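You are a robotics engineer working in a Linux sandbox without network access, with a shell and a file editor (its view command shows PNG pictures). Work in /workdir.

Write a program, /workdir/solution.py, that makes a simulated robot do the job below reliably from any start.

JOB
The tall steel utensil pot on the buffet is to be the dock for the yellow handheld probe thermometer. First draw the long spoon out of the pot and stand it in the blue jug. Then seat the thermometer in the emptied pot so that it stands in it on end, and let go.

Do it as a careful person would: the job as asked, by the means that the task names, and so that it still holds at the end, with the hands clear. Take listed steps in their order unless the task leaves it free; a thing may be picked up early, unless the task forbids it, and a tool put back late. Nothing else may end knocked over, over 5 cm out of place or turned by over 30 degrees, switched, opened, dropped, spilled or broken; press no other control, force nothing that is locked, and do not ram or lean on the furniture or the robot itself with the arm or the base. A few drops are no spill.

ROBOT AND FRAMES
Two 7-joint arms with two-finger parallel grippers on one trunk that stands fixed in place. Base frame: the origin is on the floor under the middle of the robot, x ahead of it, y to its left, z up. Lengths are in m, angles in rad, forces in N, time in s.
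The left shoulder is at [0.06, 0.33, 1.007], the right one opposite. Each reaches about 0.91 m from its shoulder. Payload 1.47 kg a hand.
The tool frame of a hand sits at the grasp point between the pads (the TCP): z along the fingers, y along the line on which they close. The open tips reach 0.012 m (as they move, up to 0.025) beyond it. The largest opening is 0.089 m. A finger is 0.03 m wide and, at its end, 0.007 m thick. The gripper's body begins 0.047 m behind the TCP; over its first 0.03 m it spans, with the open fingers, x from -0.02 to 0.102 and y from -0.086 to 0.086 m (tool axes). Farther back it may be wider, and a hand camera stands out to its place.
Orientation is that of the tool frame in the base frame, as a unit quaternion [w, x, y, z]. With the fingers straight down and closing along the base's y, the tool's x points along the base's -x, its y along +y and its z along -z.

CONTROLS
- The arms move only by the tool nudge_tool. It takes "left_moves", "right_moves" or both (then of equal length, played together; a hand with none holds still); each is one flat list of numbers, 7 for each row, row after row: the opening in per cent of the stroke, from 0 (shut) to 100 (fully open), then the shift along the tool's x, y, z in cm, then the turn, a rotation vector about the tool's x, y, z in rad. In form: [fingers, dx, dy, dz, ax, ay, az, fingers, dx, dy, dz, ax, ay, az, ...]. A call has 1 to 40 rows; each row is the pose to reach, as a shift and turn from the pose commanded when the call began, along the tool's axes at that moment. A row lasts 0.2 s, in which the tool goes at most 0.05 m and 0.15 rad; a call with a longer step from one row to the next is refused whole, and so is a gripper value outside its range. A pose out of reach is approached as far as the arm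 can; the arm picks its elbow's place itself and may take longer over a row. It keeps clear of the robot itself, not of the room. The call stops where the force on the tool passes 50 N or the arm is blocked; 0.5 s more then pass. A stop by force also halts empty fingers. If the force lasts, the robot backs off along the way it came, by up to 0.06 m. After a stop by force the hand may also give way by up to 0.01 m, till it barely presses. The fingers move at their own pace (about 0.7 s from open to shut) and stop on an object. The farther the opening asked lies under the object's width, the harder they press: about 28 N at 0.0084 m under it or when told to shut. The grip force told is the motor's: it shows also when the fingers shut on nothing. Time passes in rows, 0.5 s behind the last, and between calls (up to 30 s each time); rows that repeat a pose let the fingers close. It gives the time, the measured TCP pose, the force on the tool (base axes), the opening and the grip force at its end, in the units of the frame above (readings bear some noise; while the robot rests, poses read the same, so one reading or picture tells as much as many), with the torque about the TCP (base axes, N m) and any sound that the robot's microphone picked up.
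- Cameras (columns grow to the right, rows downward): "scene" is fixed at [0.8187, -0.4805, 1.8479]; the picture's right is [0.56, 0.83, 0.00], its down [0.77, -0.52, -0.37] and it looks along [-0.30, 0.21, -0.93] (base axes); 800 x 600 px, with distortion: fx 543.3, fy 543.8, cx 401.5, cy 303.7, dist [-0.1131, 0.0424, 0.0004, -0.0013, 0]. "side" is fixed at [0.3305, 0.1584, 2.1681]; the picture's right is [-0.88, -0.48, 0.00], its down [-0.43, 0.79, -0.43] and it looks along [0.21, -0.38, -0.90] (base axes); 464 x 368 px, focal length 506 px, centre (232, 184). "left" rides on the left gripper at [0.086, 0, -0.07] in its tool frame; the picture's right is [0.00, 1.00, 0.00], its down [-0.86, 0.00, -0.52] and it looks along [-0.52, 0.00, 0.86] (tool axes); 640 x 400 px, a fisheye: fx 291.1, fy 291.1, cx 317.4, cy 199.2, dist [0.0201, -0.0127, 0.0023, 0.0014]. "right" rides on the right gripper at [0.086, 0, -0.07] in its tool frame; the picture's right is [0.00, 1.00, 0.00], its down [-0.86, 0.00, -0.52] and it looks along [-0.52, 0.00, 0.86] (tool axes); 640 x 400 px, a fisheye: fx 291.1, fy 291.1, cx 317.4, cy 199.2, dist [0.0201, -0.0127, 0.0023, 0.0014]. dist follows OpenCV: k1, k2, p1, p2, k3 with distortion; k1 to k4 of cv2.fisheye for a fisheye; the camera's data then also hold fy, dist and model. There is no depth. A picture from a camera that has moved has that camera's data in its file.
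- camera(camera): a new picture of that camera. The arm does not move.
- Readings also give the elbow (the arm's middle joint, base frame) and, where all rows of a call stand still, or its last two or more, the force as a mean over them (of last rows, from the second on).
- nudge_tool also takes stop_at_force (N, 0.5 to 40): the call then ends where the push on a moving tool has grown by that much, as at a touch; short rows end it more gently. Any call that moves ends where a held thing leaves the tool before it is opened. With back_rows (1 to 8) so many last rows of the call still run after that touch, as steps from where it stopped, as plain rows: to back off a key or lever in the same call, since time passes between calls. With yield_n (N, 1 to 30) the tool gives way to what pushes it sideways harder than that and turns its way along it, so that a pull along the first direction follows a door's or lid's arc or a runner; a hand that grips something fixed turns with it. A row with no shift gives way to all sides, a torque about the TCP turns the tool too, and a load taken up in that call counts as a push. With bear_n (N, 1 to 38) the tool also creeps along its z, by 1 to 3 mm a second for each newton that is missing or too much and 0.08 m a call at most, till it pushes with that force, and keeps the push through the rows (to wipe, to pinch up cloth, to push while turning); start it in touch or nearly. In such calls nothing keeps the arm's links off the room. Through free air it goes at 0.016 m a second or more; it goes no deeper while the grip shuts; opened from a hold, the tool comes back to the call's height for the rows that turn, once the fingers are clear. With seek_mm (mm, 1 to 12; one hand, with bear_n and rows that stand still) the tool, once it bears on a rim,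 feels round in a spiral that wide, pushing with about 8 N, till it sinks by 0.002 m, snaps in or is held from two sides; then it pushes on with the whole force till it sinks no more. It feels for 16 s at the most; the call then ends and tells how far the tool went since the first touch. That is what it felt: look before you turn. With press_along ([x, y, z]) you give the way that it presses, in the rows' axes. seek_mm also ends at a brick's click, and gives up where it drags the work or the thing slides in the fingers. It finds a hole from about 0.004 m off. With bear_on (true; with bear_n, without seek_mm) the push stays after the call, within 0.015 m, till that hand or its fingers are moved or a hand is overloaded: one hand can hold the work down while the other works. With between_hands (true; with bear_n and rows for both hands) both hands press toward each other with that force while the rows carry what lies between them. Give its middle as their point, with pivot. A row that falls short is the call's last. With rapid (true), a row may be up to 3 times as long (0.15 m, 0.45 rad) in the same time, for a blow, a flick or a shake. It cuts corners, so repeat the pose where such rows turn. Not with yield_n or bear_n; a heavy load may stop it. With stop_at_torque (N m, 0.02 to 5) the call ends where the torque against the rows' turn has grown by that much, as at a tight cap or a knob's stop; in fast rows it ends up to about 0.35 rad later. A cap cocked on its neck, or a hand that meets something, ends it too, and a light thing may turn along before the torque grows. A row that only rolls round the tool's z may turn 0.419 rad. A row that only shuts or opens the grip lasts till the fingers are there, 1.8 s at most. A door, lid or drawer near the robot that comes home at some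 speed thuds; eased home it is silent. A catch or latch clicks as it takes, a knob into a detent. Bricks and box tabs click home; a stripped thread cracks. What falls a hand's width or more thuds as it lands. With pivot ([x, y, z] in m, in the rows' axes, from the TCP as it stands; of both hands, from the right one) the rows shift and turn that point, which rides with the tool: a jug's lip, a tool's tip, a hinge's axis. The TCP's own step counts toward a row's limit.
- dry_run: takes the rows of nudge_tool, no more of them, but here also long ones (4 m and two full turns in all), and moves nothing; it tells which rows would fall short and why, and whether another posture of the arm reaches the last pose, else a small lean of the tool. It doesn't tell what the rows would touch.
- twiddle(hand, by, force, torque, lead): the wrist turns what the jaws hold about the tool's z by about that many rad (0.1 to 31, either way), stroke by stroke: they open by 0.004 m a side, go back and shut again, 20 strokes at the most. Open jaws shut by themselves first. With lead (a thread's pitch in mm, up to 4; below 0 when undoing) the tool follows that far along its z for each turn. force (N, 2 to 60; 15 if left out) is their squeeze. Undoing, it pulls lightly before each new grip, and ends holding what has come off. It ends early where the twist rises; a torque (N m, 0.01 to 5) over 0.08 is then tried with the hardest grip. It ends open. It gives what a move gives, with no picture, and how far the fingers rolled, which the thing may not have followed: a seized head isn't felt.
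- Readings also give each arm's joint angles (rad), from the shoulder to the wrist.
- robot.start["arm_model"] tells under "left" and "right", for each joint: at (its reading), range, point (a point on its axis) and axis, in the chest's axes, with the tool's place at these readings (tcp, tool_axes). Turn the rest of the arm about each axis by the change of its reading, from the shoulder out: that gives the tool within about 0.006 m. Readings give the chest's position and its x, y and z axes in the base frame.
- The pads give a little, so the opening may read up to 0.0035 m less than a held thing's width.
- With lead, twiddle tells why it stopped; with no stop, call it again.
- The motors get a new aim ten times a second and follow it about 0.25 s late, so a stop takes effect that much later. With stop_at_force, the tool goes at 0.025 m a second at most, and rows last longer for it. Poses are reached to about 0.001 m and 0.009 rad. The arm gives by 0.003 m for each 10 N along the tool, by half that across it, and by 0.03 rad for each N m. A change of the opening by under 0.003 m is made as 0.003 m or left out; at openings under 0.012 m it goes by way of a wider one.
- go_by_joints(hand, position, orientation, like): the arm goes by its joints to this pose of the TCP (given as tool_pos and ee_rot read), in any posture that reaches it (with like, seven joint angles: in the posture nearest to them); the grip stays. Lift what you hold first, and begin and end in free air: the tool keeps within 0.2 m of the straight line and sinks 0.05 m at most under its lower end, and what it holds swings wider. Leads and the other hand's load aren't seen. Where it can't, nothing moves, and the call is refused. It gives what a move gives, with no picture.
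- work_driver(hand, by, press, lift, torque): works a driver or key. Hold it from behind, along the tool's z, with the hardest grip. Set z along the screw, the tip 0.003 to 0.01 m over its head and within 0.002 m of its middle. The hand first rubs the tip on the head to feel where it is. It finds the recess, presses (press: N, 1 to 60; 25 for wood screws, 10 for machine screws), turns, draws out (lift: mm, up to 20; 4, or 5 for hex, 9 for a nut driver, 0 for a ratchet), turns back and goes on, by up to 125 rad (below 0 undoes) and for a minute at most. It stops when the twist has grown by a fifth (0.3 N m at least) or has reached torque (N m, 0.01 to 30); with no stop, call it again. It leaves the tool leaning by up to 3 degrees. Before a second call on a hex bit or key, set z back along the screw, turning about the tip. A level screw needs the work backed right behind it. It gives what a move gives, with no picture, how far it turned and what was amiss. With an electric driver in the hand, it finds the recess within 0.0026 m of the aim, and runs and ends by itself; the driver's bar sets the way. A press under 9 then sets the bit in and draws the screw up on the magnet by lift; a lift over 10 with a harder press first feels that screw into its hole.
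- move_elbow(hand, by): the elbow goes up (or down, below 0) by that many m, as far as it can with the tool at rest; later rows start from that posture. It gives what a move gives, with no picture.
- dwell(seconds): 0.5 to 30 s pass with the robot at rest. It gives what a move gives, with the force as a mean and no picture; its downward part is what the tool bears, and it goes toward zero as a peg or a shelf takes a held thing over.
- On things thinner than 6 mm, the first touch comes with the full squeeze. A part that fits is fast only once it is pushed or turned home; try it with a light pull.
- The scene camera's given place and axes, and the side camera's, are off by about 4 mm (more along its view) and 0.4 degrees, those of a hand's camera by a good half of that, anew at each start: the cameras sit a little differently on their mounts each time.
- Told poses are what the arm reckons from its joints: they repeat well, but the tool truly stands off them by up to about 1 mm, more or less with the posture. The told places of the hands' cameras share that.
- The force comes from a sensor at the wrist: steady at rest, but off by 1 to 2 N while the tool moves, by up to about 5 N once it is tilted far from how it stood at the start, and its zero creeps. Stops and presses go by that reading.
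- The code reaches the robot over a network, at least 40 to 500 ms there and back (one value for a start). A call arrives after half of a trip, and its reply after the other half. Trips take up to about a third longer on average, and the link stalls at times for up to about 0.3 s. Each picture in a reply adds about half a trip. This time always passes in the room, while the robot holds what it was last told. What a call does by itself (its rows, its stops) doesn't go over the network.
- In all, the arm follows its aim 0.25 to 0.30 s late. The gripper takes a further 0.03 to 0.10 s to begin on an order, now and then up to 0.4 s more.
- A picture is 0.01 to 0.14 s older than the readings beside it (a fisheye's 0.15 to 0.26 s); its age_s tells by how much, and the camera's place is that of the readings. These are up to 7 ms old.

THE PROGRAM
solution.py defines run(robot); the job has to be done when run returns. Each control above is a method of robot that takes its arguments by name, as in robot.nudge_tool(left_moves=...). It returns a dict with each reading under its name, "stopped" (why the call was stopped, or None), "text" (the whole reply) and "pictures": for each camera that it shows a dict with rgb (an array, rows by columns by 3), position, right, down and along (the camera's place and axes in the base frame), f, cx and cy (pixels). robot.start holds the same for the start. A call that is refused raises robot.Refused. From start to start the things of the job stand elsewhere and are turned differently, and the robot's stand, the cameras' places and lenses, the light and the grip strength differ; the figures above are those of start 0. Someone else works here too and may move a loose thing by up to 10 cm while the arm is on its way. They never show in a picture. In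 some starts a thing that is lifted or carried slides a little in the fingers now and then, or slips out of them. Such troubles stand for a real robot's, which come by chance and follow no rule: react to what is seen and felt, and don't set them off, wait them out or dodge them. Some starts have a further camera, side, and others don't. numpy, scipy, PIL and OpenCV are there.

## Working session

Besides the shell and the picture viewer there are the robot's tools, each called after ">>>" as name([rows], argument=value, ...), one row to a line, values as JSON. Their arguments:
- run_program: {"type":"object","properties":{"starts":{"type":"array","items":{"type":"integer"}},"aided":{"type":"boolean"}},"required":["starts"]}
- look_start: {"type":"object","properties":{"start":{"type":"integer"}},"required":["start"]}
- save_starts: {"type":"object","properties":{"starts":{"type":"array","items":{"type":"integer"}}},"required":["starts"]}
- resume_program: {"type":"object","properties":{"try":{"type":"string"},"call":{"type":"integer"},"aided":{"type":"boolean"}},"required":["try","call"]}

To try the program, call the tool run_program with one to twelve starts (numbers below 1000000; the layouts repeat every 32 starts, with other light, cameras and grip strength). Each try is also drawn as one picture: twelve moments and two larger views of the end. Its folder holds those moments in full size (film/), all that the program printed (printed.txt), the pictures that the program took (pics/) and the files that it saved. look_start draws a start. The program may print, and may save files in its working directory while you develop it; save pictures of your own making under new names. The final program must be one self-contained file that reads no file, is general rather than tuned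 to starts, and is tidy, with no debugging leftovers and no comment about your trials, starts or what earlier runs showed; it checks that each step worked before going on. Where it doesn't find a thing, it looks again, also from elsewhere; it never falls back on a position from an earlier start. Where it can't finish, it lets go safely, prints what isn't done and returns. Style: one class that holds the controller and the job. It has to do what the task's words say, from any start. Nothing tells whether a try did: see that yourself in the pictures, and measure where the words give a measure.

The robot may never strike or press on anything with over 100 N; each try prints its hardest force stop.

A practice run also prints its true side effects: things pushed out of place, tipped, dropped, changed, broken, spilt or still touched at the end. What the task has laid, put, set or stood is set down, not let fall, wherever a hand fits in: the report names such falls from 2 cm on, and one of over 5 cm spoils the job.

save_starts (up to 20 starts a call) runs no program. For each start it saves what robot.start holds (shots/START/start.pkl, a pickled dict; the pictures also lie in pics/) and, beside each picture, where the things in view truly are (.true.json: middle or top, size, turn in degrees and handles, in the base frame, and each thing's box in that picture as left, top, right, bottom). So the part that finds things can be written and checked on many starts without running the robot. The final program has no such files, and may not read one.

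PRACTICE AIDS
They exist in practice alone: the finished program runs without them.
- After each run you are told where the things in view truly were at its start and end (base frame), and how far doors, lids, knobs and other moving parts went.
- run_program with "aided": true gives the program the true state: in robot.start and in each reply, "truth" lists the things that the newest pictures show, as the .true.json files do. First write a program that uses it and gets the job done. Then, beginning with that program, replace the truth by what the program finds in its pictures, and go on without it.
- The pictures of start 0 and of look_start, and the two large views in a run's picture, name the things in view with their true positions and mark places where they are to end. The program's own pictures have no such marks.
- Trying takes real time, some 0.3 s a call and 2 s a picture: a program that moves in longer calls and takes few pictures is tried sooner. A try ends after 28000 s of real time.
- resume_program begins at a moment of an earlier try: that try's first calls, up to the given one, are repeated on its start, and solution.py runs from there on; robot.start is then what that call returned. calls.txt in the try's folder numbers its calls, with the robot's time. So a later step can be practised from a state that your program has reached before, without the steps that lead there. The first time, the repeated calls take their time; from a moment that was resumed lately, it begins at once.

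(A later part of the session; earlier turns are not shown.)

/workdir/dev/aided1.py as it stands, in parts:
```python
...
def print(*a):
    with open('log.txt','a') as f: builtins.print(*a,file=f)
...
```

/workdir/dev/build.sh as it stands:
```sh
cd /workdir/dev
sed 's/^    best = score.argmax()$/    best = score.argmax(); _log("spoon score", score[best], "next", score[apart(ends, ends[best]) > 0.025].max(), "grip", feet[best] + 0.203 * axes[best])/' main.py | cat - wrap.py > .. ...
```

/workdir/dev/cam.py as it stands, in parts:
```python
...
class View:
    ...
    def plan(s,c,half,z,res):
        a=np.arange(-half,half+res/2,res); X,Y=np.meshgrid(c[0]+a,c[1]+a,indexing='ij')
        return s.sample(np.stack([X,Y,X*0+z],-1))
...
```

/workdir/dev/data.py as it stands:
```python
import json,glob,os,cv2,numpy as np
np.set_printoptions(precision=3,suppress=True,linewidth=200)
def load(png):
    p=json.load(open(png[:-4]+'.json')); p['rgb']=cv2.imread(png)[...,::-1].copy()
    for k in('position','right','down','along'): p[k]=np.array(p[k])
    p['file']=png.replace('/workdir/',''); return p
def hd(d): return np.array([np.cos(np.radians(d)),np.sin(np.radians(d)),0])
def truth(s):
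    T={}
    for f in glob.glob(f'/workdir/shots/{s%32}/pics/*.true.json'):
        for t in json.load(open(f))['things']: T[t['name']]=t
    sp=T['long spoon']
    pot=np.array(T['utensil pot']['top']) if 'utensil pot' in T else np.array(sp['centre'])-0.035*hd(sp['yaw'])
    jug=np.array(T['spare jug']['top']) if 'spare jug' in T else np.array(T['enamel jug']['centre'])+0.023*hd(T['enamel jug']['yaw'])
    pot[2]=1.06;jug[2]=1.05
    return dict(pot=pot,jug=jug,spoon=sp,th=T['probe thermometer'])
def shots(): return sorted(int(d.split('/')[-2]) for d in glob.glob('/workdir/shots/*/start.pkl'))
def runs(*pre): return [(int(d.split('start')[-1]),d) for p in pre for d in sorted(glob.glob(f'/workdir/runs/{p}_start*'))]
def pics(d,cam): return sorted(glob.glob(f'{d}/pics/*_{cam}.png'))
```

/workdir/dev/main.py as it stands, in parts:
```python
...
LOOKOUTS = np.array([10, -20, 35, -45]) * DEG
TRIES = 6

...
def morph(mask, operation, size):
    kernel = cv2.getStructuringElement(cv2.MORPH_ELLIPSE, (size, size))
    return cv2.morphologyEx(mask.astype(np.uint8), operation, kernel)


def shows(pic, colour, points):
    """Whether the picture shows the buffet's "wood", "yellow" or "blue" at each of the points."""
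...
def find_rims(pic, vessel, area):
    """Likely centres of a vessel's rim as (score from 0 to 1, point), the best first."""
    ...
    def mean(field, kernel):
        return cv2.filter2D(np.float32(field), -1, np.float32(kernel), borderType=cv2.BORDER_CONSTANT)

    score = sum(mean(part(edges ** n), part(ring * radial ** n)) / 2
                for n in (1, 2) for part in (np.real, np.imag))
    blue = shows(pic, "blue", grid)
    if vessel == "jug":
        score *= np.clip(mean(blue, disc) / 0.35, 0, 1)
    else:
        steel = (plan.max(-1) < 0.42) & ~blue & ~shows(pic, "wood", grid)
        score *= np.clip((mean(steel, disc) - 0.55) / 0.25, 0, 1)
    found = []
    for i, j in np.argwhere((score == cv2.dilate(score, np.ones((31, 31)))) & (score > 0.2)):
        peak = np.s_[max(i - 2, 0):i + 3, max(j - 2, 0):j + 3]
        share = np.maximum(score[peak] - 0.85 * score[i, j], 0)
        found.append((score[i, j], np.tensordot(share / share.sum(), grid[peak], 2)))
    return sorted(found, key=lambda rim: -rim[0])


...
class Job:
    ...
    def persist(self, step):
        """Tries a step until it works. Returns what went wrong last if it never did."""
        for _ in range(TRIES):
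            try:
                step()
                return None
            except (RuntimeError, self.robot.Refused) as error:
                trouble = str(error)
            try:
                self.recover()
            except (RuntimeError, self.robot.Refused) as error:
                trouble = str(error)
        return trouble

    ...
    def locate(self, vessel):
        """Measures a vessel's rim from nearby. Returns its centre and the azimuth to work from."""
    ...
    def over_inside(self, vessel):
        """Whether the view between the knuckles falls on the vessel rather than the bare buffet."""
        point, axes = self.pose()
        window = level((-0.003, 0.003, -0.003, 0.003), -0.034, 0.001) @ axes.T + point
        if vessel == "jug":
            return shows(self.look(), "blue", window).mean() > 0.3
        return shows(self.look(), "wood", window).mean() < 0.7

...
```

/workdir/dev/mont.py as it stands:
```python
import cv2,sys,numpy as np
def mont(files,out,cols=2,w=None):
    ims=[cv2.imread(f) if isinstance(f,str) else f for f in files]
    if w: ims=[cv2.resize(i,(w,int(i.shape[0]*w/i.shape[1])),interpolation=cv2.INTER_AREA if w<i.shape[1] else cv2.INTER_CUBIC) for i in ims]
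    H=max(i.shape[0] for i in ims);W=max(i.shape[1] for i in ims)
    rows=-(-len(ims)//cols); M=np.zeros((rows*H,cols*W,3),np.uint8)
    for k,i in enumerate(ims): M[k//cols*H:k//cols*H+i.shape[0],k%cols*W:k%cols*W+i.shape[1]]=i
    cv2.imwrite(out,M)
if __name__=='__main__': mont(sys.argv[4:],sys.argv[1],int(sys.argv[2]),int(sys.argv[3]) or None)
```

>>> run_program(starts=[0,10], aided=true)

```text
start 0: the program ran to its end; ended at 393 s after 306 calls; force stops 0; side effects: none; picture: runs/006_start0/film.png
truly, at the start (base frame, m): long spoon middle [0.845, -0.312, 1.02], turned 61.0 degrees; probe thermometer middle [0.417, -0.415, 0.909], turned 140.0 degrees; utensil pot top [0.828, -0.343, 0.904], turned 41.0 degrees; cheese slice middle [0.349, 0.039, 0.927], turned 66.0 degrees; cheese slice middle [0.351, 0.037, 0.918], turned -12.0 degrees; cheese slice middle [0.349, 0.059, 0.924], turned 40.0 degrees; cheese slice middle [0.361, 0.05, 0.921], turned 14.0 degrees; margarine tub lid middle [0.468, 0.019, 0.961], turned -66.0 degrees; cheese slice middle [0.353, 0.037, 0.909], turned -90.0 degrees; cheese slice middle [0.347, 0.057, 0.915], turned -38.0 degrees; cheese slice middle [0.36, 0.054, 0.912], turned -64.0 degrees; cream cheese tub lid middle [0.468, 0.114, 0.981], turned -75.0 degrees; margarine tub middle [0.468, 0.019, 0.933], turned -66.0 degrees; cheese platter middle [0.408, 0.054, 0.908], turned -90.0 degrees; cream cheese tub middle [0.468, 0.114, 0.943], turned -75.0 degrees; enamel jug middle [0.615, -0.153, 0.975], turned 174.0 degrees
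truly, at the end (base frame, m): long spoon middle [0.62, -0.134, 1.019], turned 33.0 degrees; spare jug top [0.592, -0.151, 0.905], turned 174.0 degrees; probe thermometer middle [0.832, -0.339, 1.002], turned -163.0 degrees; utensil pot top [0.828, -0.343, 0.904], turned 41.0 degrees; cream cheese tub lid middle [0.468, 0.114, 0.981], turned -75.0 degrees; enamel jug middle [0.615, -0.153, 0.975], turned 174.0 degrees; jam pouch middle [0.591, -0.388, 0.977], turned -96.0 degrees; napkin wad middle [0.384, 0.456, 0.983], turned -90.0 degrees; cheese slice middle [0.349, 0.059, 0.924], turned 40.0 degrees; jam pouch middle [0.643, -0.388, 0.977], turned -96.0 degrees; cream cheese tub middle [0.468, 0.114, 0.943], turned -75.0 degrees; napkin wad middle [0.384, 0.473, 0.98], turned -90.0 degrees; cheese slice middle [0.349, 0.039, 0.927], turned 66.0 degrees; cheese slice middle [0.361, 0.05, 0.921], turned 14.0 degrees; cheese slice middle [0.347, 0.057, 0.915], turned -38.0 degrees; cheese slice middle [0.36, 0.054, 0.912], turned -64.0 degrees
truly, parts that move: thermometer button slides from 0 (shut) to 3 (open) mm: -0 at the start, -0 to -0 on the way, -0 at the end; bread box lid turns from 0 (shut) to 88 (open) degrees: -0 at the start, -0 to -0 on the way, -0 at the end; bread tongs arm turns from 0 (shut) to 14 (open) degrees: -0 at the start, -0 to -0 on the way, -0 at the end; toaster browning dial turns from 0 (shut) to 250 (open) degrees: 100 at the start, 100 to 100 on the way, 100 at the end; toaster cancel button slides from 0 (shut) to 2 (open) mm: -0 at the start, -0 to -0 on the way, -0 at the end; toaster lever slides from 0 (shut) to 76 (open) mm: -0 at the start, -0 to -0 on the way, -0 at the end; toaster oven temperature dial turns from 0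 (shut) to 270 (open) degrees: 0 at the start, 0 to 0 on the way, 0 at the end
trouble: dock_thermometer the held thing slipped out of the fingers
trouble: dock_thermometer the held thing slipped out of the fingers
trouble: dock_thermometer the held thing slipped out of the fingers
trouble: dock_thermometer the held thing slipped out of the fingers
trouble: dock_thermometer the pot was not found
trouble: dock_thermometer the pot was not found
Not done: seating the thermometer in the pot (the pot was not found).

start 10: the program ran to its end; ended at 1061 s after 535 calls; force stops 0; side effects: none; picture: runs/006_start10/film.png
truly, at the start (base frame, m): long spoon middle [0.668, -0.107, 1.02], turned -174.0 degrees; spare jug top [0.453, -0.207, 0.905], turned 12.0 degrees; probe thermometer middle [0.387, -0.416, 0.909], turned -173.0 degrees; utensil pot top [0.703, -0.103, 0.904], turned 166.0 degrees; napkin wad middle [0.384, 0.506, 0.983], turned -90.0 degrees; napkin wad middle [0.384, 0.523, 0.98], turned -90.0 degrees; napkin wad middle [0.384, 0.54, 0.977], turned -90.0 degrees; enamel jug middle [0.431, -0.211, 0.975], turned 12.0 degrees; napkin wad middle [0.384, 0.558, 0.974], turned -90.0 degrees; napkin holder middle [0.384, 0.532, 0.97], turned -90.0 degrees; thermometer button middle [0.472, -0.405, 0.921], slid to -0.0 (shut 0.0, open 0.003); jam pouch middle [0.591, -0.339, 0.977], turned -96.0 degrees; sugar sachet middle [0.529, 0.551, 0.972], turned -89.0 degrees; sugar sachet middle [0.529, 0.551, 0.967], turned -90.0 degrees; sugar sachet middle [0.529, 0.551, 0.962], turned -89.0 degrees; sugar sachet middle [0.529, 0.551, 0.957], turned -89.0 degrees
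truly, at the end (base frame, m): long spoon middle [0.668, -0.094, 1.019], turned -173.0 degrees; spare jug top [0.453, -0.207, 0.905], turned 12.0 degrees; probe thermometer middle [0.387, -0.416, 0.909], turned -173.0 degrees; utensil pot top [0.703, -0.103, 0.904], turned 166.0 degrees; napkin wad middle [0.384, 0.506, 0.983], turned -90.0 degrees; enamel jug middle [0.431, -0.211, 0.975], turned 12.0 degrees; napkin wad middle [0.384, 0.523, 0.98], turned -90.0 degrees; napkin wad middle [0.384, 0.54, 0.977], turned -90.0 degrees; napkin wad middle [0.384, 0.558, 0.974], turned -90.0 degrees; napkin holder middle [0.384, 0.532, 0.97], turned -90.0 degrees; jam pouch middle [0.591, -0.339, 0.977], turned -96.0 degrees; jam pouch middle [0.643, -0.339, 0.977], turned -96.0 degrees; thermometer button middle [0.472, -0.405, 0.921], slid to -0.0 (shut 0.0, open 0.003); sugar sachet middle [0.529, 0.551, 0.972], turned -89.0 degrees; sugar sachet middle [0.529, 0.551, 0.967], turned -90.0 degrees; sugar sachet middle [0.529, 0.551, 0.962], turned -89.0 degrees
truly, parts that move: thermometer button slides from 0 (shut) to 3 (open) mm: -0 at the start, -0 to -0 on the way, -0 at the end; bread tongs arm turns from 0 (shut) to 14 (open) degrees: -0 at the start, -0 to -0 on the way, -0 at the end; toaster lever slides from 0 (shut) to 76 (open) mm: -0 at the start, -0 to -0 on the way, -0 at the end; toaster cancel button slides from 0 (shut) to 2 (open) mm: -0 at the start, -0 to -0 on the way, -0 at the end; toaster browning dial turns from 0 (shut) to 250 (open) degrees: 100 at the start, 100 to 100 on the way, 100 at the end
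trouble: move_spoon the way into the jug was not found
trouble: move_spoon the way into the jug was not found
trouble: move_spoon the way into the jug was not found
trouble: move_spoon the way into the jug was not found
trouble: move_spoon the way into the jug was not found
trouble: move_spoon the way into the jug was not found
Not done: standing the spoon in the jug, seating the thermometer in the pot (the way into the jug was not found).
```

```bash
cd /workdir && cut -c1-210 runs/006_start0/log.txt | grep -v "camera" | sed 's/ q \[[^]]*\]//' | sed -n 1,135p
```

```text
> clear_arms []
1    nudge  t 2.3 [0.28, -0.2743, 1.2206] F [0.2, -0.1, 0.1] gap 0.0888 0.0 elb 1.246  
2    nudge  t 3.5 [0.3399, -0.3002, 1.2802] F [-0.1, 0.2, 0.1] gap 0.0888 0.1 elb 1.278  
> move_spoon []
> locate ['pot']
3    go_by  t 7.2 [0.4538, -0.2605, 1.2997] F [0.9, -1.2, 0.1] gap 0.0888 0.2 elb 1.284  
< find_rims ['pot'] [(0.34, array([ 0.4718, -0.0621])), (0.34, array([ 0.4727, -0.0201]))]
< find_rims ['pot'] [(0.72, array([ 0.8328, -0.3502])), (0.35, array([ 0.5262, -0.0475]))]
< find_rims ['pot'] [(0.4, array([0.4665, 0.017 ])), (0.4, array([ 0.8328, -0.3496]))]
8    go_by  t 11.4 [0.6763, -0.3856, 1.27] F [0.8, -1.8, 0.0] gap 0.0888 0.1 elb 1.291  
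< find_rims ['pot'] [(0.6, array([ 0.8275, -0.3435]))]
< locate ['pot'] (array([ 0.8275, -0.3435,  1.06  ]), np.float64(0.2267499216327359))
11    nudge  t 15.2 [0.7721, -0.325, 1.1934] F [1.0, -1.4, 0.1] gap 0.0888 0.0 elb 1.2631  
< find_rims ['pot'] [(0.7, array([ 0.828 , -0.3423]))]
14    nudge  t 18.4 [0.7794, -0.3539, 1.1935] F [0.9, -1.4, 0.0] gap 0.0888 0.1 elb 1.2481  
< find_rims ['pot'] [(0.8, array([ 0.8289, -0.3434]))]
17    nudge  t 21.5 [0.7801, -0.3844, 1.1928] F [0.8, -2.0, -0.2] gap 0.0888 0.1 elb 1.2272  
< find_rims ['pot'] [(0.78, array([ 0.829 , -0.3441]))]
spoon score 0.49079075 next 0.24822462 grip [ 0.8526 -0.3017  1.1056]
< find_standing_spoon ['pot'] (array([ 0.8406, -0.3226,  0.904 ]), array([0.0586, 0.1028, 0.993 ]))
> draw_spoon []
20    go_by  t 26.2 [0.7931, -0.3425, 1.2049] F [0.9, -2.6, -0.2] gap 0.0888 0.1 elb 1.25  
21    nudge  t 27.2 [0.7922, -0.3428, 1.1568] F [0.8, -2.4, 0.1] gap 0.0888 0.0 elb 1.2541  
< find_rims ['pot'] [(0.79, array([ 0.828 , -0.3424]))]
24    nudge  t 29.9 [0.7925, -0.3417, 1.1561] F [1.0, -2.5, -0.2] gap 0.0451 0.0 elb 1.2541  
25    nudge 4 t 33.8 [0.8467, -0.3054, 1.1103] F [0.7, -2.6, -0.1] gap 0.0451 0.1 elb 1.2119  
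26    nudge  t 35.3 [0.8468, -0.3051, 1.1102] F [1.2, -2.8, 1.2] gap 0.003 24.9 elb 1.2119  
27    nudge  t 36.4 [0.8478, -0.3057, 1.1247] F [1.0, -2.6, -0.7] gap 0.003 24.5 elb 1.21  
28    nudge  t 39.0 [0.8147, -0.3535, 1.2921] F [0.8, -2.9, -0.6] gap 0.003 24.6 elb 1.198  
> stand_in ['jug']
> locate ['jug']
29    nudge  t 41.5 [0.7291, -0.3508, 1.3725] F [1.1, -2.9, -0.6] gap 0.003 24.6 elb 1.2619  
30    nudge  t 45.5 [0.4546, -0.2605, 1.3538] F [0.9, -1.3, -0.2] gap 0.003 25.2 elb 1.292  
< find_rims ['jug'] [(0.82, array([ 0.5936, -0.1511]))]
< find_rims ['jug'] [(0.83, array([ 0.5967, -0.1589]))]
< find_rims ['jug'] [(0.84, array([ 0.5972, -0.1547]))]
35    nudge  t 49.9 [0.4589, -0.237, 1.3591] F [0.8, -1.9, -0.7] gap 0.003 24.9 elb 1.2959  
< find_rims ['jug'] [(0.81, array([ 0.593, -0.15 ]))]
< locate ['jug'] (array([ 0.593, -0.15 ,  1.05 ]), np.float64(0.5700731046996688))
38    nudge  t 54.6 [0.5878, -0.1541, 1.2935] F [0.8, -2.8, -0.9] gap 0.003 24.7 elb 1.3022  
39    nudge 4 t 61.9 [0.6245, -0.1296, 1.1377] F [0.7, -2.4, -0.6] gap 0.003 24.8 elb 1.3039  
> over_inside ['jug']
< over_inside ['jug'] True
> touch_down []
42    nudge 2 t 66.3 [0.6251, -0.1297, 1.1176] F [0.9, -2.2, 0.6] gap 0.003 25.5 elb 1.3039 STOP stopped in row 13 (right hand): the force on the tool changed by as
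43    nudge 2 t 67.5 [0.6251, -0.1296, 1.1173] F [0.9, -2.1, 0.2] gap 0.003 25.1 elb 1.3039 STOP stopped in row 3 (right hand): the force on the tool changed by as 
> release []
44    nudge  t 69.0 [0.6251, -0.1297, 1.1173] F [0.9, -2.4, -0.2] gap 0.0307 0.0 elb 1.3039  
45    nudge  t 71.4 [0.5807, -0.1585, 1.1616] F [0.8, -2.4, -0.4] gap 0.0307 0.1 elb 1.3019  
> locate ['jug']
46    nudge  t 72.7 [0.58, -0.1592, 1.2153] F [1.0, -2.2, -0.7] gap 0.0307 0.1 elb 1.3019  
47    nudge  t 74.2 [0.5803, -0.159, 1.2156] F [0.8, -2.2, -0.4] gap 0.0888 0.1 elb 1.302  
48    go_by  t 75.8 [0.4588, -0.2365, 1.2701] F [0.8, -1.9, -0.2] gap 0.0888 0.1 elb 1.2819  
< find_rims ['jug'] [(0.75, array([ 0.5938, -0.1505]))]
< locate ['jug'] (array([ 0.5938, -0.1505,  1.05  ]), np.float64(0.5687980180839425))
51    nudge  t 79.6 [0.5341, -0.151, 1.1907] F [1.0, -1.8, 0.0] gap 0.0888 0.0 elb 1.296  
< find_rims ['jug'] [(0.82, array([ 0.5927, -0.1513]))]
54    nudge  t 82.0 [0.5514, -0.1767, 1.1954] F [0.5, -1.9, -0.2] gap 0.0888 0.1 elb 1.302  
< find_rims ['jug'] [(0.83, array([ 0.5928, -0.151 ]))]
57    nudge  t 84.3 [0.5687, -0.2049, 1.1918] F [0.4, -1.7, -0.2] gap 0.0888 0.0 elb 1.3041  
< find_rims ['jug'] [(0.79, array([ 0.5926, -0.1504]))]
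spoon score 0.5754562 next 0.14340925 grip [ 0.6382 -0.1224  1.0998]
< find_standing_spoon ['jug'] (array([ 0.5927, -0.151 ,  0.904 ]), array([0.2243, 0.1409, 0.9643]))
> dock_thermometer []
> survey_thermometer []
60    nudge  t 87.8 [0.569, -0.2047, 1.2145] F [0.7, -1.7, -0.4] gap 0.0888 0.0 elb 1.305  
61    go_by  t 90.1 [0.4542, -0.2601, 1.2994] F [1.0, -1.1, -0.1] gap 0.0888 0.1 elb 1.2839  
< find_lying_thermometer [] (array([ 0.4632, -0.455 ,  0.9   ]), 2.4285316711952407)
66    go_by  t 93.3 [0.4705, -0.3311, 1.2342] F [1.1, 0.1, 0.3] gap 0.0888 0.2 elb 1.2959  
69    go_by  t 96.4 [0.3986, -0.5605, 1.235] F [0.5, -0.2, -0.1] gap 0.0888 0.0 elb 1.296  
72    go_by  t 100.1 [0.4344, -0.4464, 1.2347] F [0.7, -0.5, 0.2] gap 0.0888 0.0 elb 1.289  
< find_lying_thermometer [] (array([ 0.4638, -0.4554,  0.9   ]), 2.4329663670424404)
< survey_thermometer [] ((array([ 0.4638, -0.4554,  0.9   ]), 2.4329663670424404), 'room', np.float64(0.014120852104609782))
> take_thermometer []
75    go_by  t 103.5 [0.4312, -0.4547, 1.2353] F [-0.1, 0.1, 0.0] gap 0.0888 0.0 elb 1.2809  
76    nudge  t 104.9 [0.4817, -0.4714, 1.0907] F [-0.3, 0.1, 0.3] gap 0.0555 0.1 elb 1.284  
< find_lying_thermometer [] (array([ 0.461 , -0.4553,  0.9   ]), 2.425390672426574)
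79    nudge 4 t 111.7 [0.48, -0.4722, 0.9701] F [-0.1, 0.2, -0.1] gap 0.0555 0.0 elb 1.2851  
< still_lies [] True
82    nudge 4 t 115.2 [0.4802, -0.4721, 0.9295] F [-0.5, 0.1, -0.1] gap 0.0555 0.0 elb 1.2832  
83    nudge  t 116.7 [0.4805, -0.4717, 0.9295] F [-0.1, 0.3, 0.0] gap 0.0318 18.7 elb 1.2831  
84    nudge  t 117.7 [0.4804, -0.4717, 0.9295] F [-0.4, 0.3, 0.2] gap 0.0318 27.5 elb 1.2831  
85    nudge  t 119.0 [0.4798, -0.4717, 0.9496] F [-0.2, 0.1, -0.8] gap 0.0318 27.4 elb 1.2851  
86    nudge  t 121.0 [0.4803, -0.472, 1.0745] F [-0.2, 0.3, -0.3] gap 0.0 22.8 elb 1.2871 STOP stopped in row 8 (right hand): the held thing left the tool; the comman
TROUBLE dock_thermometer the held thing slipped out of the fingers
> recover []
87    nudge  t 122.4 [0.4801, -0.4718, 1.0746] F [-0.2, 0.1, 0.0] gap 0.04 0.1 elb 1.2871  
88    nudge  t 124.3 [0.4561, -0.464, 1.2148] F [0.0, 0.1, 0.0] gap 0.04 0.0 elb 1.272  
> dock_thermometer []
> survey_thermometer []
89    nudge  t 125.7 [0.4561, -0.4638, 1.2145] F [-0.1, 0.0, -0.1] gap 0.0888 0.1 elb 1.272  
90    go_by  t 127.7 [0.4534, -0.2606, 1.3006] F [0.9, -1.4, 0.1] gap 0.0888 0.0 elb 1.2841  
< find_lying_thermometer [] (array([ 0.4625, -0.437 ,  0.9   ]), 3.3389916630009715)
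95    go_by  t 130.9 [0.4643, -0.3136, 1.2349] F [0.7, -0.6, 0.2] gap 0.0888 0.1 elb 1.295  
98    go_by  t 134.2 [0.4024, -0.5456, 1.2351] F [0.8, -0.3, 0.4] gap 0.0888 0.1 elb 1.2949  
101    go_by  t 137.1 [0.4331, -0.43, 1.235] F [0.7, -0.2, 0.5] gap 0.0888 0.1 elb 1.288  
< find_lying_thermometer [] (array([ 0.4631, -0.4374,  0.9   ]), 3.349089354524386)
< survey_thermometer [] ((array([ 0.4631, -0.4374,  0.9   ]), 3.349089354524386), 'room', np.float64(-0.019038995906304076))
> shift_thermometer []
104    go_by  t 142.3 [0.4489, -0.4404, 1.2355] F [0.1, 0.2, 0.3] gap 0.0888 0.0 elb 1.303  
105    nudge  t 143.8 [0.4499, -0.4399, 1.092] F [0.1, 0.6, 0.7] gap 0.0559 0.0 elb 1.303  
< find_lying_thermometer [] (array([ 0.4622, -0.4353,  0.9   ]), 3.324703554081344)
108    nudge 4 t 150.6 [0.4485, -0.4374, 0.9718] F [0.2, 0.3, 0.5] gap 0.0559 0.1 elb 1.3042  
< still_lies [] True
111    nudge 4 t 154.1 [0.4482, -0.4375, 0.9318] F [0.1, 0.2, 0.7] gap 0.0559 0.0 elb 1.3041  
< roomier_lie [] (array([ 0.4222, -0.4353,  0.9   ]), np.float64(4.074703554081344))
112    nudge  t 156.0 [0.448, -0.4378, 0.9318] F [0.4, 0.0, 0.6] gap 0.0318 28.0 elb 1.304  
113    nudge  t 161.7 [0.4159, -0.446, 0.9617] F [0.2, 0.6, 0.4] gap 0.0 22.3 elb 1.3019 STOP stopped in row 26 (right hand): the held thing left the tool; the comm
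TROUBLE dock_thermometer the held thing slipped out of the fingers
> recover []
114    nudge  t 163.1 [0.416, -0.4463, 0.9621] F [0.2, 0.5, 0.5] gap 0.04 0.1 elb 1.3019  
115    nudge  t 165.2 [0.4163, -0.4459, 1.2139] F [0.3, 0.2, 0.2] gap 0.04 0.1 elb 1.304  
> dock_thermometer []
> survey_thermometer []
116    nudge  t 166.6 [0.4164, -0.4457, 1.2144] F [0.1, 0.1, 0.4] gap 0.0888 0.1 elb 1.304  
117    go_by  t 169.6 [0.4541, -0.2611, 1.3001] F [0.7, -1.3, 0.3] gap 0.0888 0.0 elb 1.2852  
< find_lying_thermometer [] None
< find_lying_thermometer [] (array([ 0.4412, -0.4439,  0.9   ]), 4.0234642269495255)
122    go_by  t 173.2 [0.4467, -0.3206, 1.2349] F [0.7, -0.2, 0.4] gap 0.0888 0.1 elb 1.2912  
125    go_by  t 176.4 [0.3779, -0.5514, 1.2352] F [0.6, -0.4, 0.8] gap 0.0888 0.1 elb 1.2908  
128    go_by  t 178.9 [0.4121, -0.4352, 1.2356] F [0.4, -0.3, 0.9] gap 0.0888 0.2 elb 1.281  
< find_lying_thermometer [] (array([ 0.4358, -0.4363,  0.9   ]), 4.02557145316205)
< survey_thermometer [] ((array([ 0.4358, -0.4363,  0.9   ]), 4.02557145316205), 'room', np.float64(0.01915092794537242))
> take_thermometer []
131    go_by  t 182.6 [0.452, -0.4165, 1.2351] F [-0.1, 0.7, 0.6] gap 0.0888 0.1 elb 1.295  
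132    nudge  t 184.1 [0.4514, -0.4183, 1.0897] F [-0.3, 0.9, 0.7] gap 0.0559 0.0 elb 1.3032  
< find_lying_thermometer [] (array([ 0.4353, -0.4361,  0.9   ]), 4.0280940659256)
135    nudge 4 t 190.9 [0.4513, -0.4167, 0.9698] F [-0.2, 1.1, 0.7] gap 0.0559 0.0 elb 1.3032  
< still_lies [] True
138    nudge 4 t 194.4 [0.4514, -0.4164, 0.9299] F [-0.1, 0.8, 0.8] gap 0.0559 0.1 elb 1.3019  
139    nudge  t 196.2 [0.4514, -0.4165, 0.93] F [-0.2, 0.8, 0.8] gap 0.0318 17.1 elb 1.3019  
140    nudge  t 197.3 [0.4514, -0.4165, 0.93] F [-0.3, 0.8, 0.8] gap 0.0318 27.6 elb 1.3019  
141    nudge  t 198.5 [0.451, -0.4167, 0.9502] F [-0.2, 1.0, 0.0] gap 0.0318 27.4 elb 1.3022  
142    nudge  t 200.0 [0.4516, -0.4167, 1.0217] F [-0.4, 0.9, 0.5] gap 0.0 22.6 elb 1.3032 STOP stopped in row 5 (right hand): the held thing left the tool; the c
TROUBLE dock_thermometer the held thing slipped out of the fingers
```

```bash
cd /workdir && cut -c1-210 runs/006_start10/log.txt | grep -v "camera" | sed 's/ q \[[^]]*\]//' | grep -m3 -B3 "< over_inside"; grep "spoon score" runs/006_start10/log.txt
```

```text
38    nudge  t 50.1 [0.452, -0.2097, 1.2936] F [-0.1, -0.5, -0.6] gap 0.0032 25.0 elb 1.2839  
39    nudge 4 t 57.3 [0.4757, -0.1708, 1.1398] F [0.5, -0.2, -1.0] gap 0.0032 24.6 elb 1.2919  
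> over_inside ['jug']
< over_inside ['jug'] False
--
47    nudge  t 68.1 [0.4516, -0.2107, 1.2931] F [0.2, 0.1, 0.0] gap 0.0032 25.0 elb 1.2842  
48    nudge 4 t 75.3 [0.4742, -0.1702, 1.1397] F [0.2, -0.2, -0.5] gap 0.0032 24.5 elb 1.292  
> over_inside ['jug']
< over_inside ['jug'] False
--
56    nudge  t 86.2 [0.4528, -0.2109, 1.2945] F [0.1, -0.2, -0.7] gap 0.0032 25.2 elb 1.284  
57    nudge 4 t 93.4 [0.4746, -0.17, 1.1396] F [0.2, 0.2, -1.1] gap 0.0032 25.1 elb 1.2921  
> over_inside ['jug']
< over_inside ['jug'] False
spoon score 0.4124249 next 0.3022465 grip [ 0.6527 -0.1064  1.1022]
spoon score 0.44504783 next 0.3302525 grip [ 0.6526 -0.1028  1.1022]
spoon score 0.46704602 next 0.29310754 grip [ 0.6527 -0.0993  1.1022]
spoon score 0.46066105 next 0.30212668 grip [ 0.6544 -0.0975  1.1041]
spoon score 0.45092717 next 0.33320177 grip [ 0.653  -0.0957  1.1022]
spoon score 0.40561876 next 0.30337185 grip [ 0.6556 -0.0906  1.1041]
```

```bash
cd /workdir && cut -c1-170 runs/006_start0/log.txt | grep -v "camera" | sed 's/ q \[[^]]*\]//' | sed -n '136,$p' | grep -v "gap 0.088\|gap 0.05\|gap 0.04\|find_lying" | head -60; ls runs/006_start0/pics/*right.png | tail -22 | xargs -n1 basename | tr '\n' ' '; grep -n "camera right" runs/006_start0/log.txt | sed -n '3p;5p;7p;10p;16p;19p;24p' | cut -c1-220
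```

```text
> recover []
> dock_thermometer []
> survey_thermometer []
< survey_thermometer [] ((array([ 0.4318, -0.4316,  0.9   ]), 4.178680379235259), 'room', np.float64(0.04164767177254478))
> take_thermometer []
< still_lies [] True
168    nudge  t 233.9 [0.4429, -0.4093, 0.93] F [0.2, 0.7, 0.7] gap 0.0318 16.6 elb 1.3038  
169    nudge  t 235.0 [0.4429, -0.4093, 0.93] F [0.1, 0.7, 0.9] gap 0.0318 26.9 elb 1.3038  
170    nudge  t 236.2 [0.4433, -0.4097, 0.9498] F [-0.3, 0.7, 0.6] gap 0.0318 0.0 elb 1.3041  
171    nudge  t 236.8 [0.4433, -0.4097, 0.9537] F [-0.1, 0.9, 0.2] gap 0.0141 27.9 elb 1.3039 STOP stopped in row 1 (righ
TROUBLE dock_thermometer the held thing slipped out of the fingers
> recover []
172    nudge  t 238.0 [0.4434, -0.4097, 0.9536] F [0.0, 0.9, 0.6] gap 0.0396 0.1 elb 1.3039  
173    nudge  t 240.1 [0.4426, -0.4095, 1.2149] F [0.0, 0.6, 0.4] gap 0.0396 0.0 elb 1.303  
> dock_thermometer []
> survey_thermometer []
< survey_thermometer [] ((array([ 0.4306, -0.432 ,  0.9   ]), 4.108083440846675), 'room', np.float64(0.03936289878648874))
> take_thermometer []
< still_lies [] True
197    nudge  t 270.8 [0.4437, -0.4112, 0.9302] F [-0.1, 0.9, 0.7] gap 0.0318 16.8 elb 1.3029  
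198    nudge  t 271.9 [0.4437, -0.4113, 0.9302] F [0.1, 0.7, 0.8] gap 0.0318 27.2 elb 1.3029  
199    nudge  t 273.1 [0.4436, -0.4106, 0.95] F [-0.2, 0.8, -0.3] gap 0.0318 27.7 elb 1.304  
200    nudge  t 276.4 [0.4447, -0.4103, 1.1856] F [0.1, 0.9, -0.2] gap 0.0318 27.2 elb 1.3028  
< take_thermometer [] True
> stand_in ['pot']
> locate ['pot']
201    nudge  t 280.4 [0.6632, -0.3781, 1.3417] F [1.1, -1.6, -0.3] gap 0.0318 27.0 elb 1.277  
< find_rims ['pot'] [(0.65, array([ 0.8261, -0.3441]))]
< locate ['pot'] (array([ 0.8261, -0.3441,  1.06  ]), np.float64(0.2259010484307904))
204    nudge  t 284.6 [0.8053, -0.3512, 1.2926] F [1.3, -2.8, -0.3] gap 0.0318 26.9 elb 1.267  
205    nudge 4 t 292.0 [0.8418, -0.3408, 1.1279] F [1.4, -2.4, -0.3] gap 0.0318 27.4 elb 1.239  
> over_inside ['pot']
< over_inside ['pot'] True
> touch_down []
208    nudge 2 t 297.4 [0.8419, -0.341, 1.0996] F [1.5, -2.4, 0.9] gap 0.0318 27.3 elb 1.2349 STOP stopped in row 18 (right
209    nudge 2 t 298.6 [0.8416, -0.3412, 1.0996] F [1.6, -2.5, 1.1] gap 0.0318 26.8 elb 1.2349 STOP stopped in row 3 (right
> release []
> locate ['pot']
< find_rims ['pot'] [(0.32, array([ 0.8267, -0.3442]))]
< find_rims ['pot'] [(0.34, array([ 0.472 , -0.0628])), (0.31, array([ 0.473 , -0.0218]))]
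< find_rims ['pot'] [(0.58, array([ 0.8323, -0.3511])), (0.35, array([ 0.5104, -0.0618]))]
< find_rims ['pot'] [(0.38, array([0.4666, 0.0169])), (0.25, array([ 0.5562, -0.5913]))]
< find_rims ['pot'] [(0.35, array([ 0.8262, -0.3437]))]
< find_rims ['pot'] [(0.32, array([ 0.4664, -0.0797])), (0.3, array([ 0.6817, -0.1502]))]
< find_rims ['pot'] [(0.59, array([ 0.8323, -0.3509])), (0.35, array([ 0.526 , -0.0476]))]
< find_rims ['pot'] [(0.37, array([0.4665, 0.0169])), (0.24, array([0.4589, 0.1205]))]
< find_rims ['pot'] [(0.35, array([ 0.826 , -0.3442]))]
< find_rims ['pot'] [(0.31, array([ 0.4535, -0.0232])), (0.3, array([0.3918, 0.3102]))]
< find_rims ['pot'] [(0.59, array([ 0.8323, -0.3511])), (0.34, array([ 0.5103, -0.0613]))]
< find_rims ['pot'] [(0.4, array([0.4671, 0.017 ])), (0.3, array([ 0.2644, -0.5973]))]
< find_rims ['pot'] [(0.34, array([ 0.8265, -0.3435]))]
< find_rims ['pot'] [(0.33, array([ 0.2743, -0.4636])), (0.23, array([ 0.398 , -0.3014]))]
< find_rims ['pot'] [(0.59, array([ 0.8323, -0.3508])), (0.33, array([ 0.5104, -0.0614]))]
< find_rims ['pot'] [(0.39, array([0.4668, 0.0166])), (0.24, array([0.4589, 0.1206]))]
< find_rims ['pot'] [(0.35, array([ 0.8263, -0.3438]))]
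TROUBLE dock_thermometer the pot was not found
> recover []
> dock_thermometer []
> survey_thermometer []
> locate ['pot']
248_right.png 252_right.png 257_right.png 260_right.png 265_right.png 268_right.png 273_right.png 276_right.png 281_right.png 285_right.png 290_right.png 295_right.png 300_right.png 305_right.png 308_right.png 313_right.png 316_right.png 321_right.png 324_right.png 329_right.png 332_right.png 337_right.png 18:13    camera right [('long spoon', [0.845, -0.312, 1.02], 61.0, 9), ('probe thermometer', [0.417, -0.415, 0.909], 140.0, 0)]
24:19    camera right [('long spoon', [0.845, -0.312, 1.02], 61.0, 9), ('probe thermometer', [0.417, -0.415, 0.909], 140.0, 0)]
42:32    camera right [('long spoon', [0.417, -0.267, 1.266], 10.0, 28), ('probe thermometer', [0.417, -0.415, 0.909], 140.0, 0)]
67:50    camera right [('long spoon', [0.62, -0.134, 1.019], 33.0, 14), ('probe thermometer', [0.417, -0.415, 0.909], 140.0, 0)]
92:71    camera right [('long spoon', [0.62, -0.134, 1.019], 33.0, 14), ('probe thermometer', [0.417, -0.415, 0.909], 140.0, 0)]
103:81    camera right [('long spoon', [0.62, -0.134, 1.019], 33.0, 14), ('probe thermometer', [0.417, -0.415, 0.909], 140.0, 0)]
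133:107    camera right [('long spoon', [0.62, -0.134, 1.019], 33.0, 14), ('probe thermometer', [0.404, -0.447, 0.909], -169.0, 0)]
```

```bash
cd /workdir && A=($(ls runs/006_start0/pics/*right.png)); B=($(ls runs/006_start10/pics/*right.png)); python3 dev/mont.py dev/a.png 3 640 ${A[3]} ${A[4]} ${A[6]} ${A[9]} ${A[12]} runs/006_start0/pics/252_right.png ${B[3]} ${B[4]} ${B[9]}
```

```text
(no output)
```

View /workdir/dev/a.png

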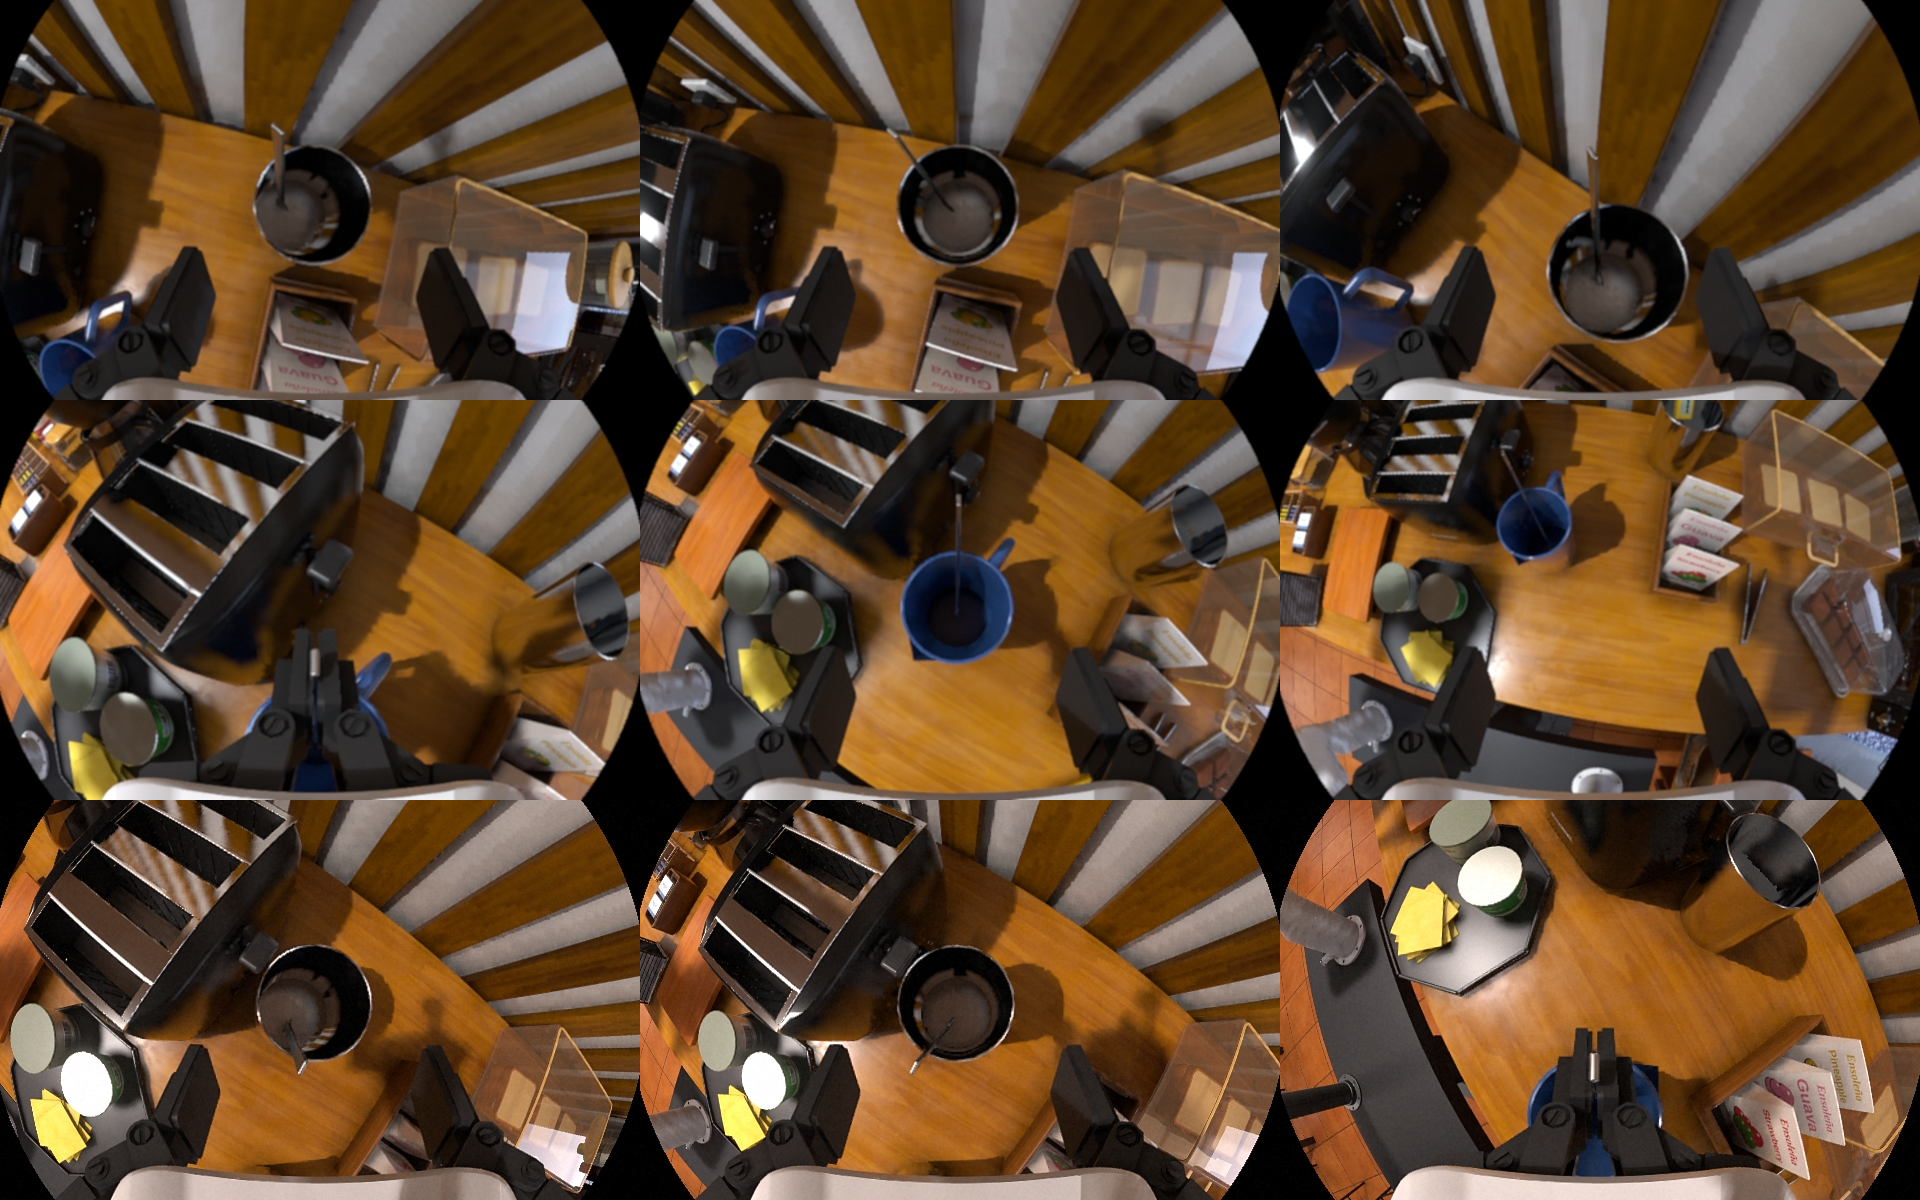

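```bash
cd /workdir/dev && python3 - <<'E'
s=open('main.py').read()
s=s.replace("-0.034, 0.001)","-0.028, 0.001)")
s=s.replace("""        steel = (plan.max(-1) < 0.42) & ~blue & ~shows(pic, "wood", grid)
        score *= np.clip((mean(steel, disc) - 0.55) / 0.25, 0, 1)""","""        steel = (plan.max(-1) < 0.42) & ~blue & ~shows(pic, "wood", grid)
        docked = morph(shows(pic, "yellow", grid), cv2.MORPH_CLOSE, 15)
        score *= np.clip((mean(steel, disc) + np.minimum(mean(docked, disc), 0.3) - 0.55) / 0.25, 0, 1)""")
s=s.replace("TRIES = 6","TRIES = 12")
s=s.replace("""        for _ in range(TRIES):
            centre, azimuth = self.locate(vessel)""","""        for _ in range(3):
            centre, azimuth = self.locate(vessel)""")
open('main.py','w').write(s)
E
python3 -c "
from data import *; import main as V
for f in pics('../runs/006_start0','right')[-34:-26]: print(f,V.find_rims(load(f),'pot',V.BUFFET)[:2])
"; sh build.sh
cat > brief.sh <<'E'
# usage: brief.sh NNN
for d in /workdir/runs/$1_start*; do echo "== $(basename $d)"; grep -h "spoon score\|TROUBLE\|REFUSED\|roomier\|room'\|False\|SOUND\|blocked" $d/log.txt | sed 's/array//g; s/np.float64//g; s/ q \[[^]]*\]//; s/\([0-9]\.[0-9][0-9][0-9]\)[0-9]*/\1/g; s/  */ /g' | cut -c1-200; done
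E
```

```text
../runs/006_start0/pics/182_right.png [(np.float32(0.31094602), array([ 0.381, -0.173,  1.06 ])), (np.float32(0.2849137), array([ 0.237, -0.15 ,  1.06 ]))]
../runs/006_start0/pics/185_right.png [(np.float32(0.3081015), array([ 0.286, -0.161,  1.06 ])), (np.float32(0.28183514), array([ 0.392, -0.135,  1.06 ]))]
../runs/006_start0/pics/190_right.png []
../runs/006_start0/pics/193_right.png []
../runs/006_start0/pics/206_right.png [(np.float32(0.33013833), array([ 0.472, -0.021,  1.06 ])), (np.float32(0.32495603), array([ 0.472, -0.062,  1.06 ]))]
../runs/006_start0/pics/211_right.png [(np.float32(0.32986277), array([ 0.475, -0.099,  1.06 ])), (np.float32(0.3091912), array([ 0.278, -0.576,  1.06 ]))]
../runs/006_start0/pics/214_right.png [(np.float32(0.29736832), array([ 0.381, -0.175,  1.06 ])), (np.float32(0.2829022), array([ 0.242, -0.274,  1.06 ]))]
../runs/006_start0/pics/217_right.png [(np.float32(0.31573847), array([ 0.285, -0.162,  1.06 ])), (np.float32(0.26498544), array([ 0.391, -0.137,  1.06 ]))]
```

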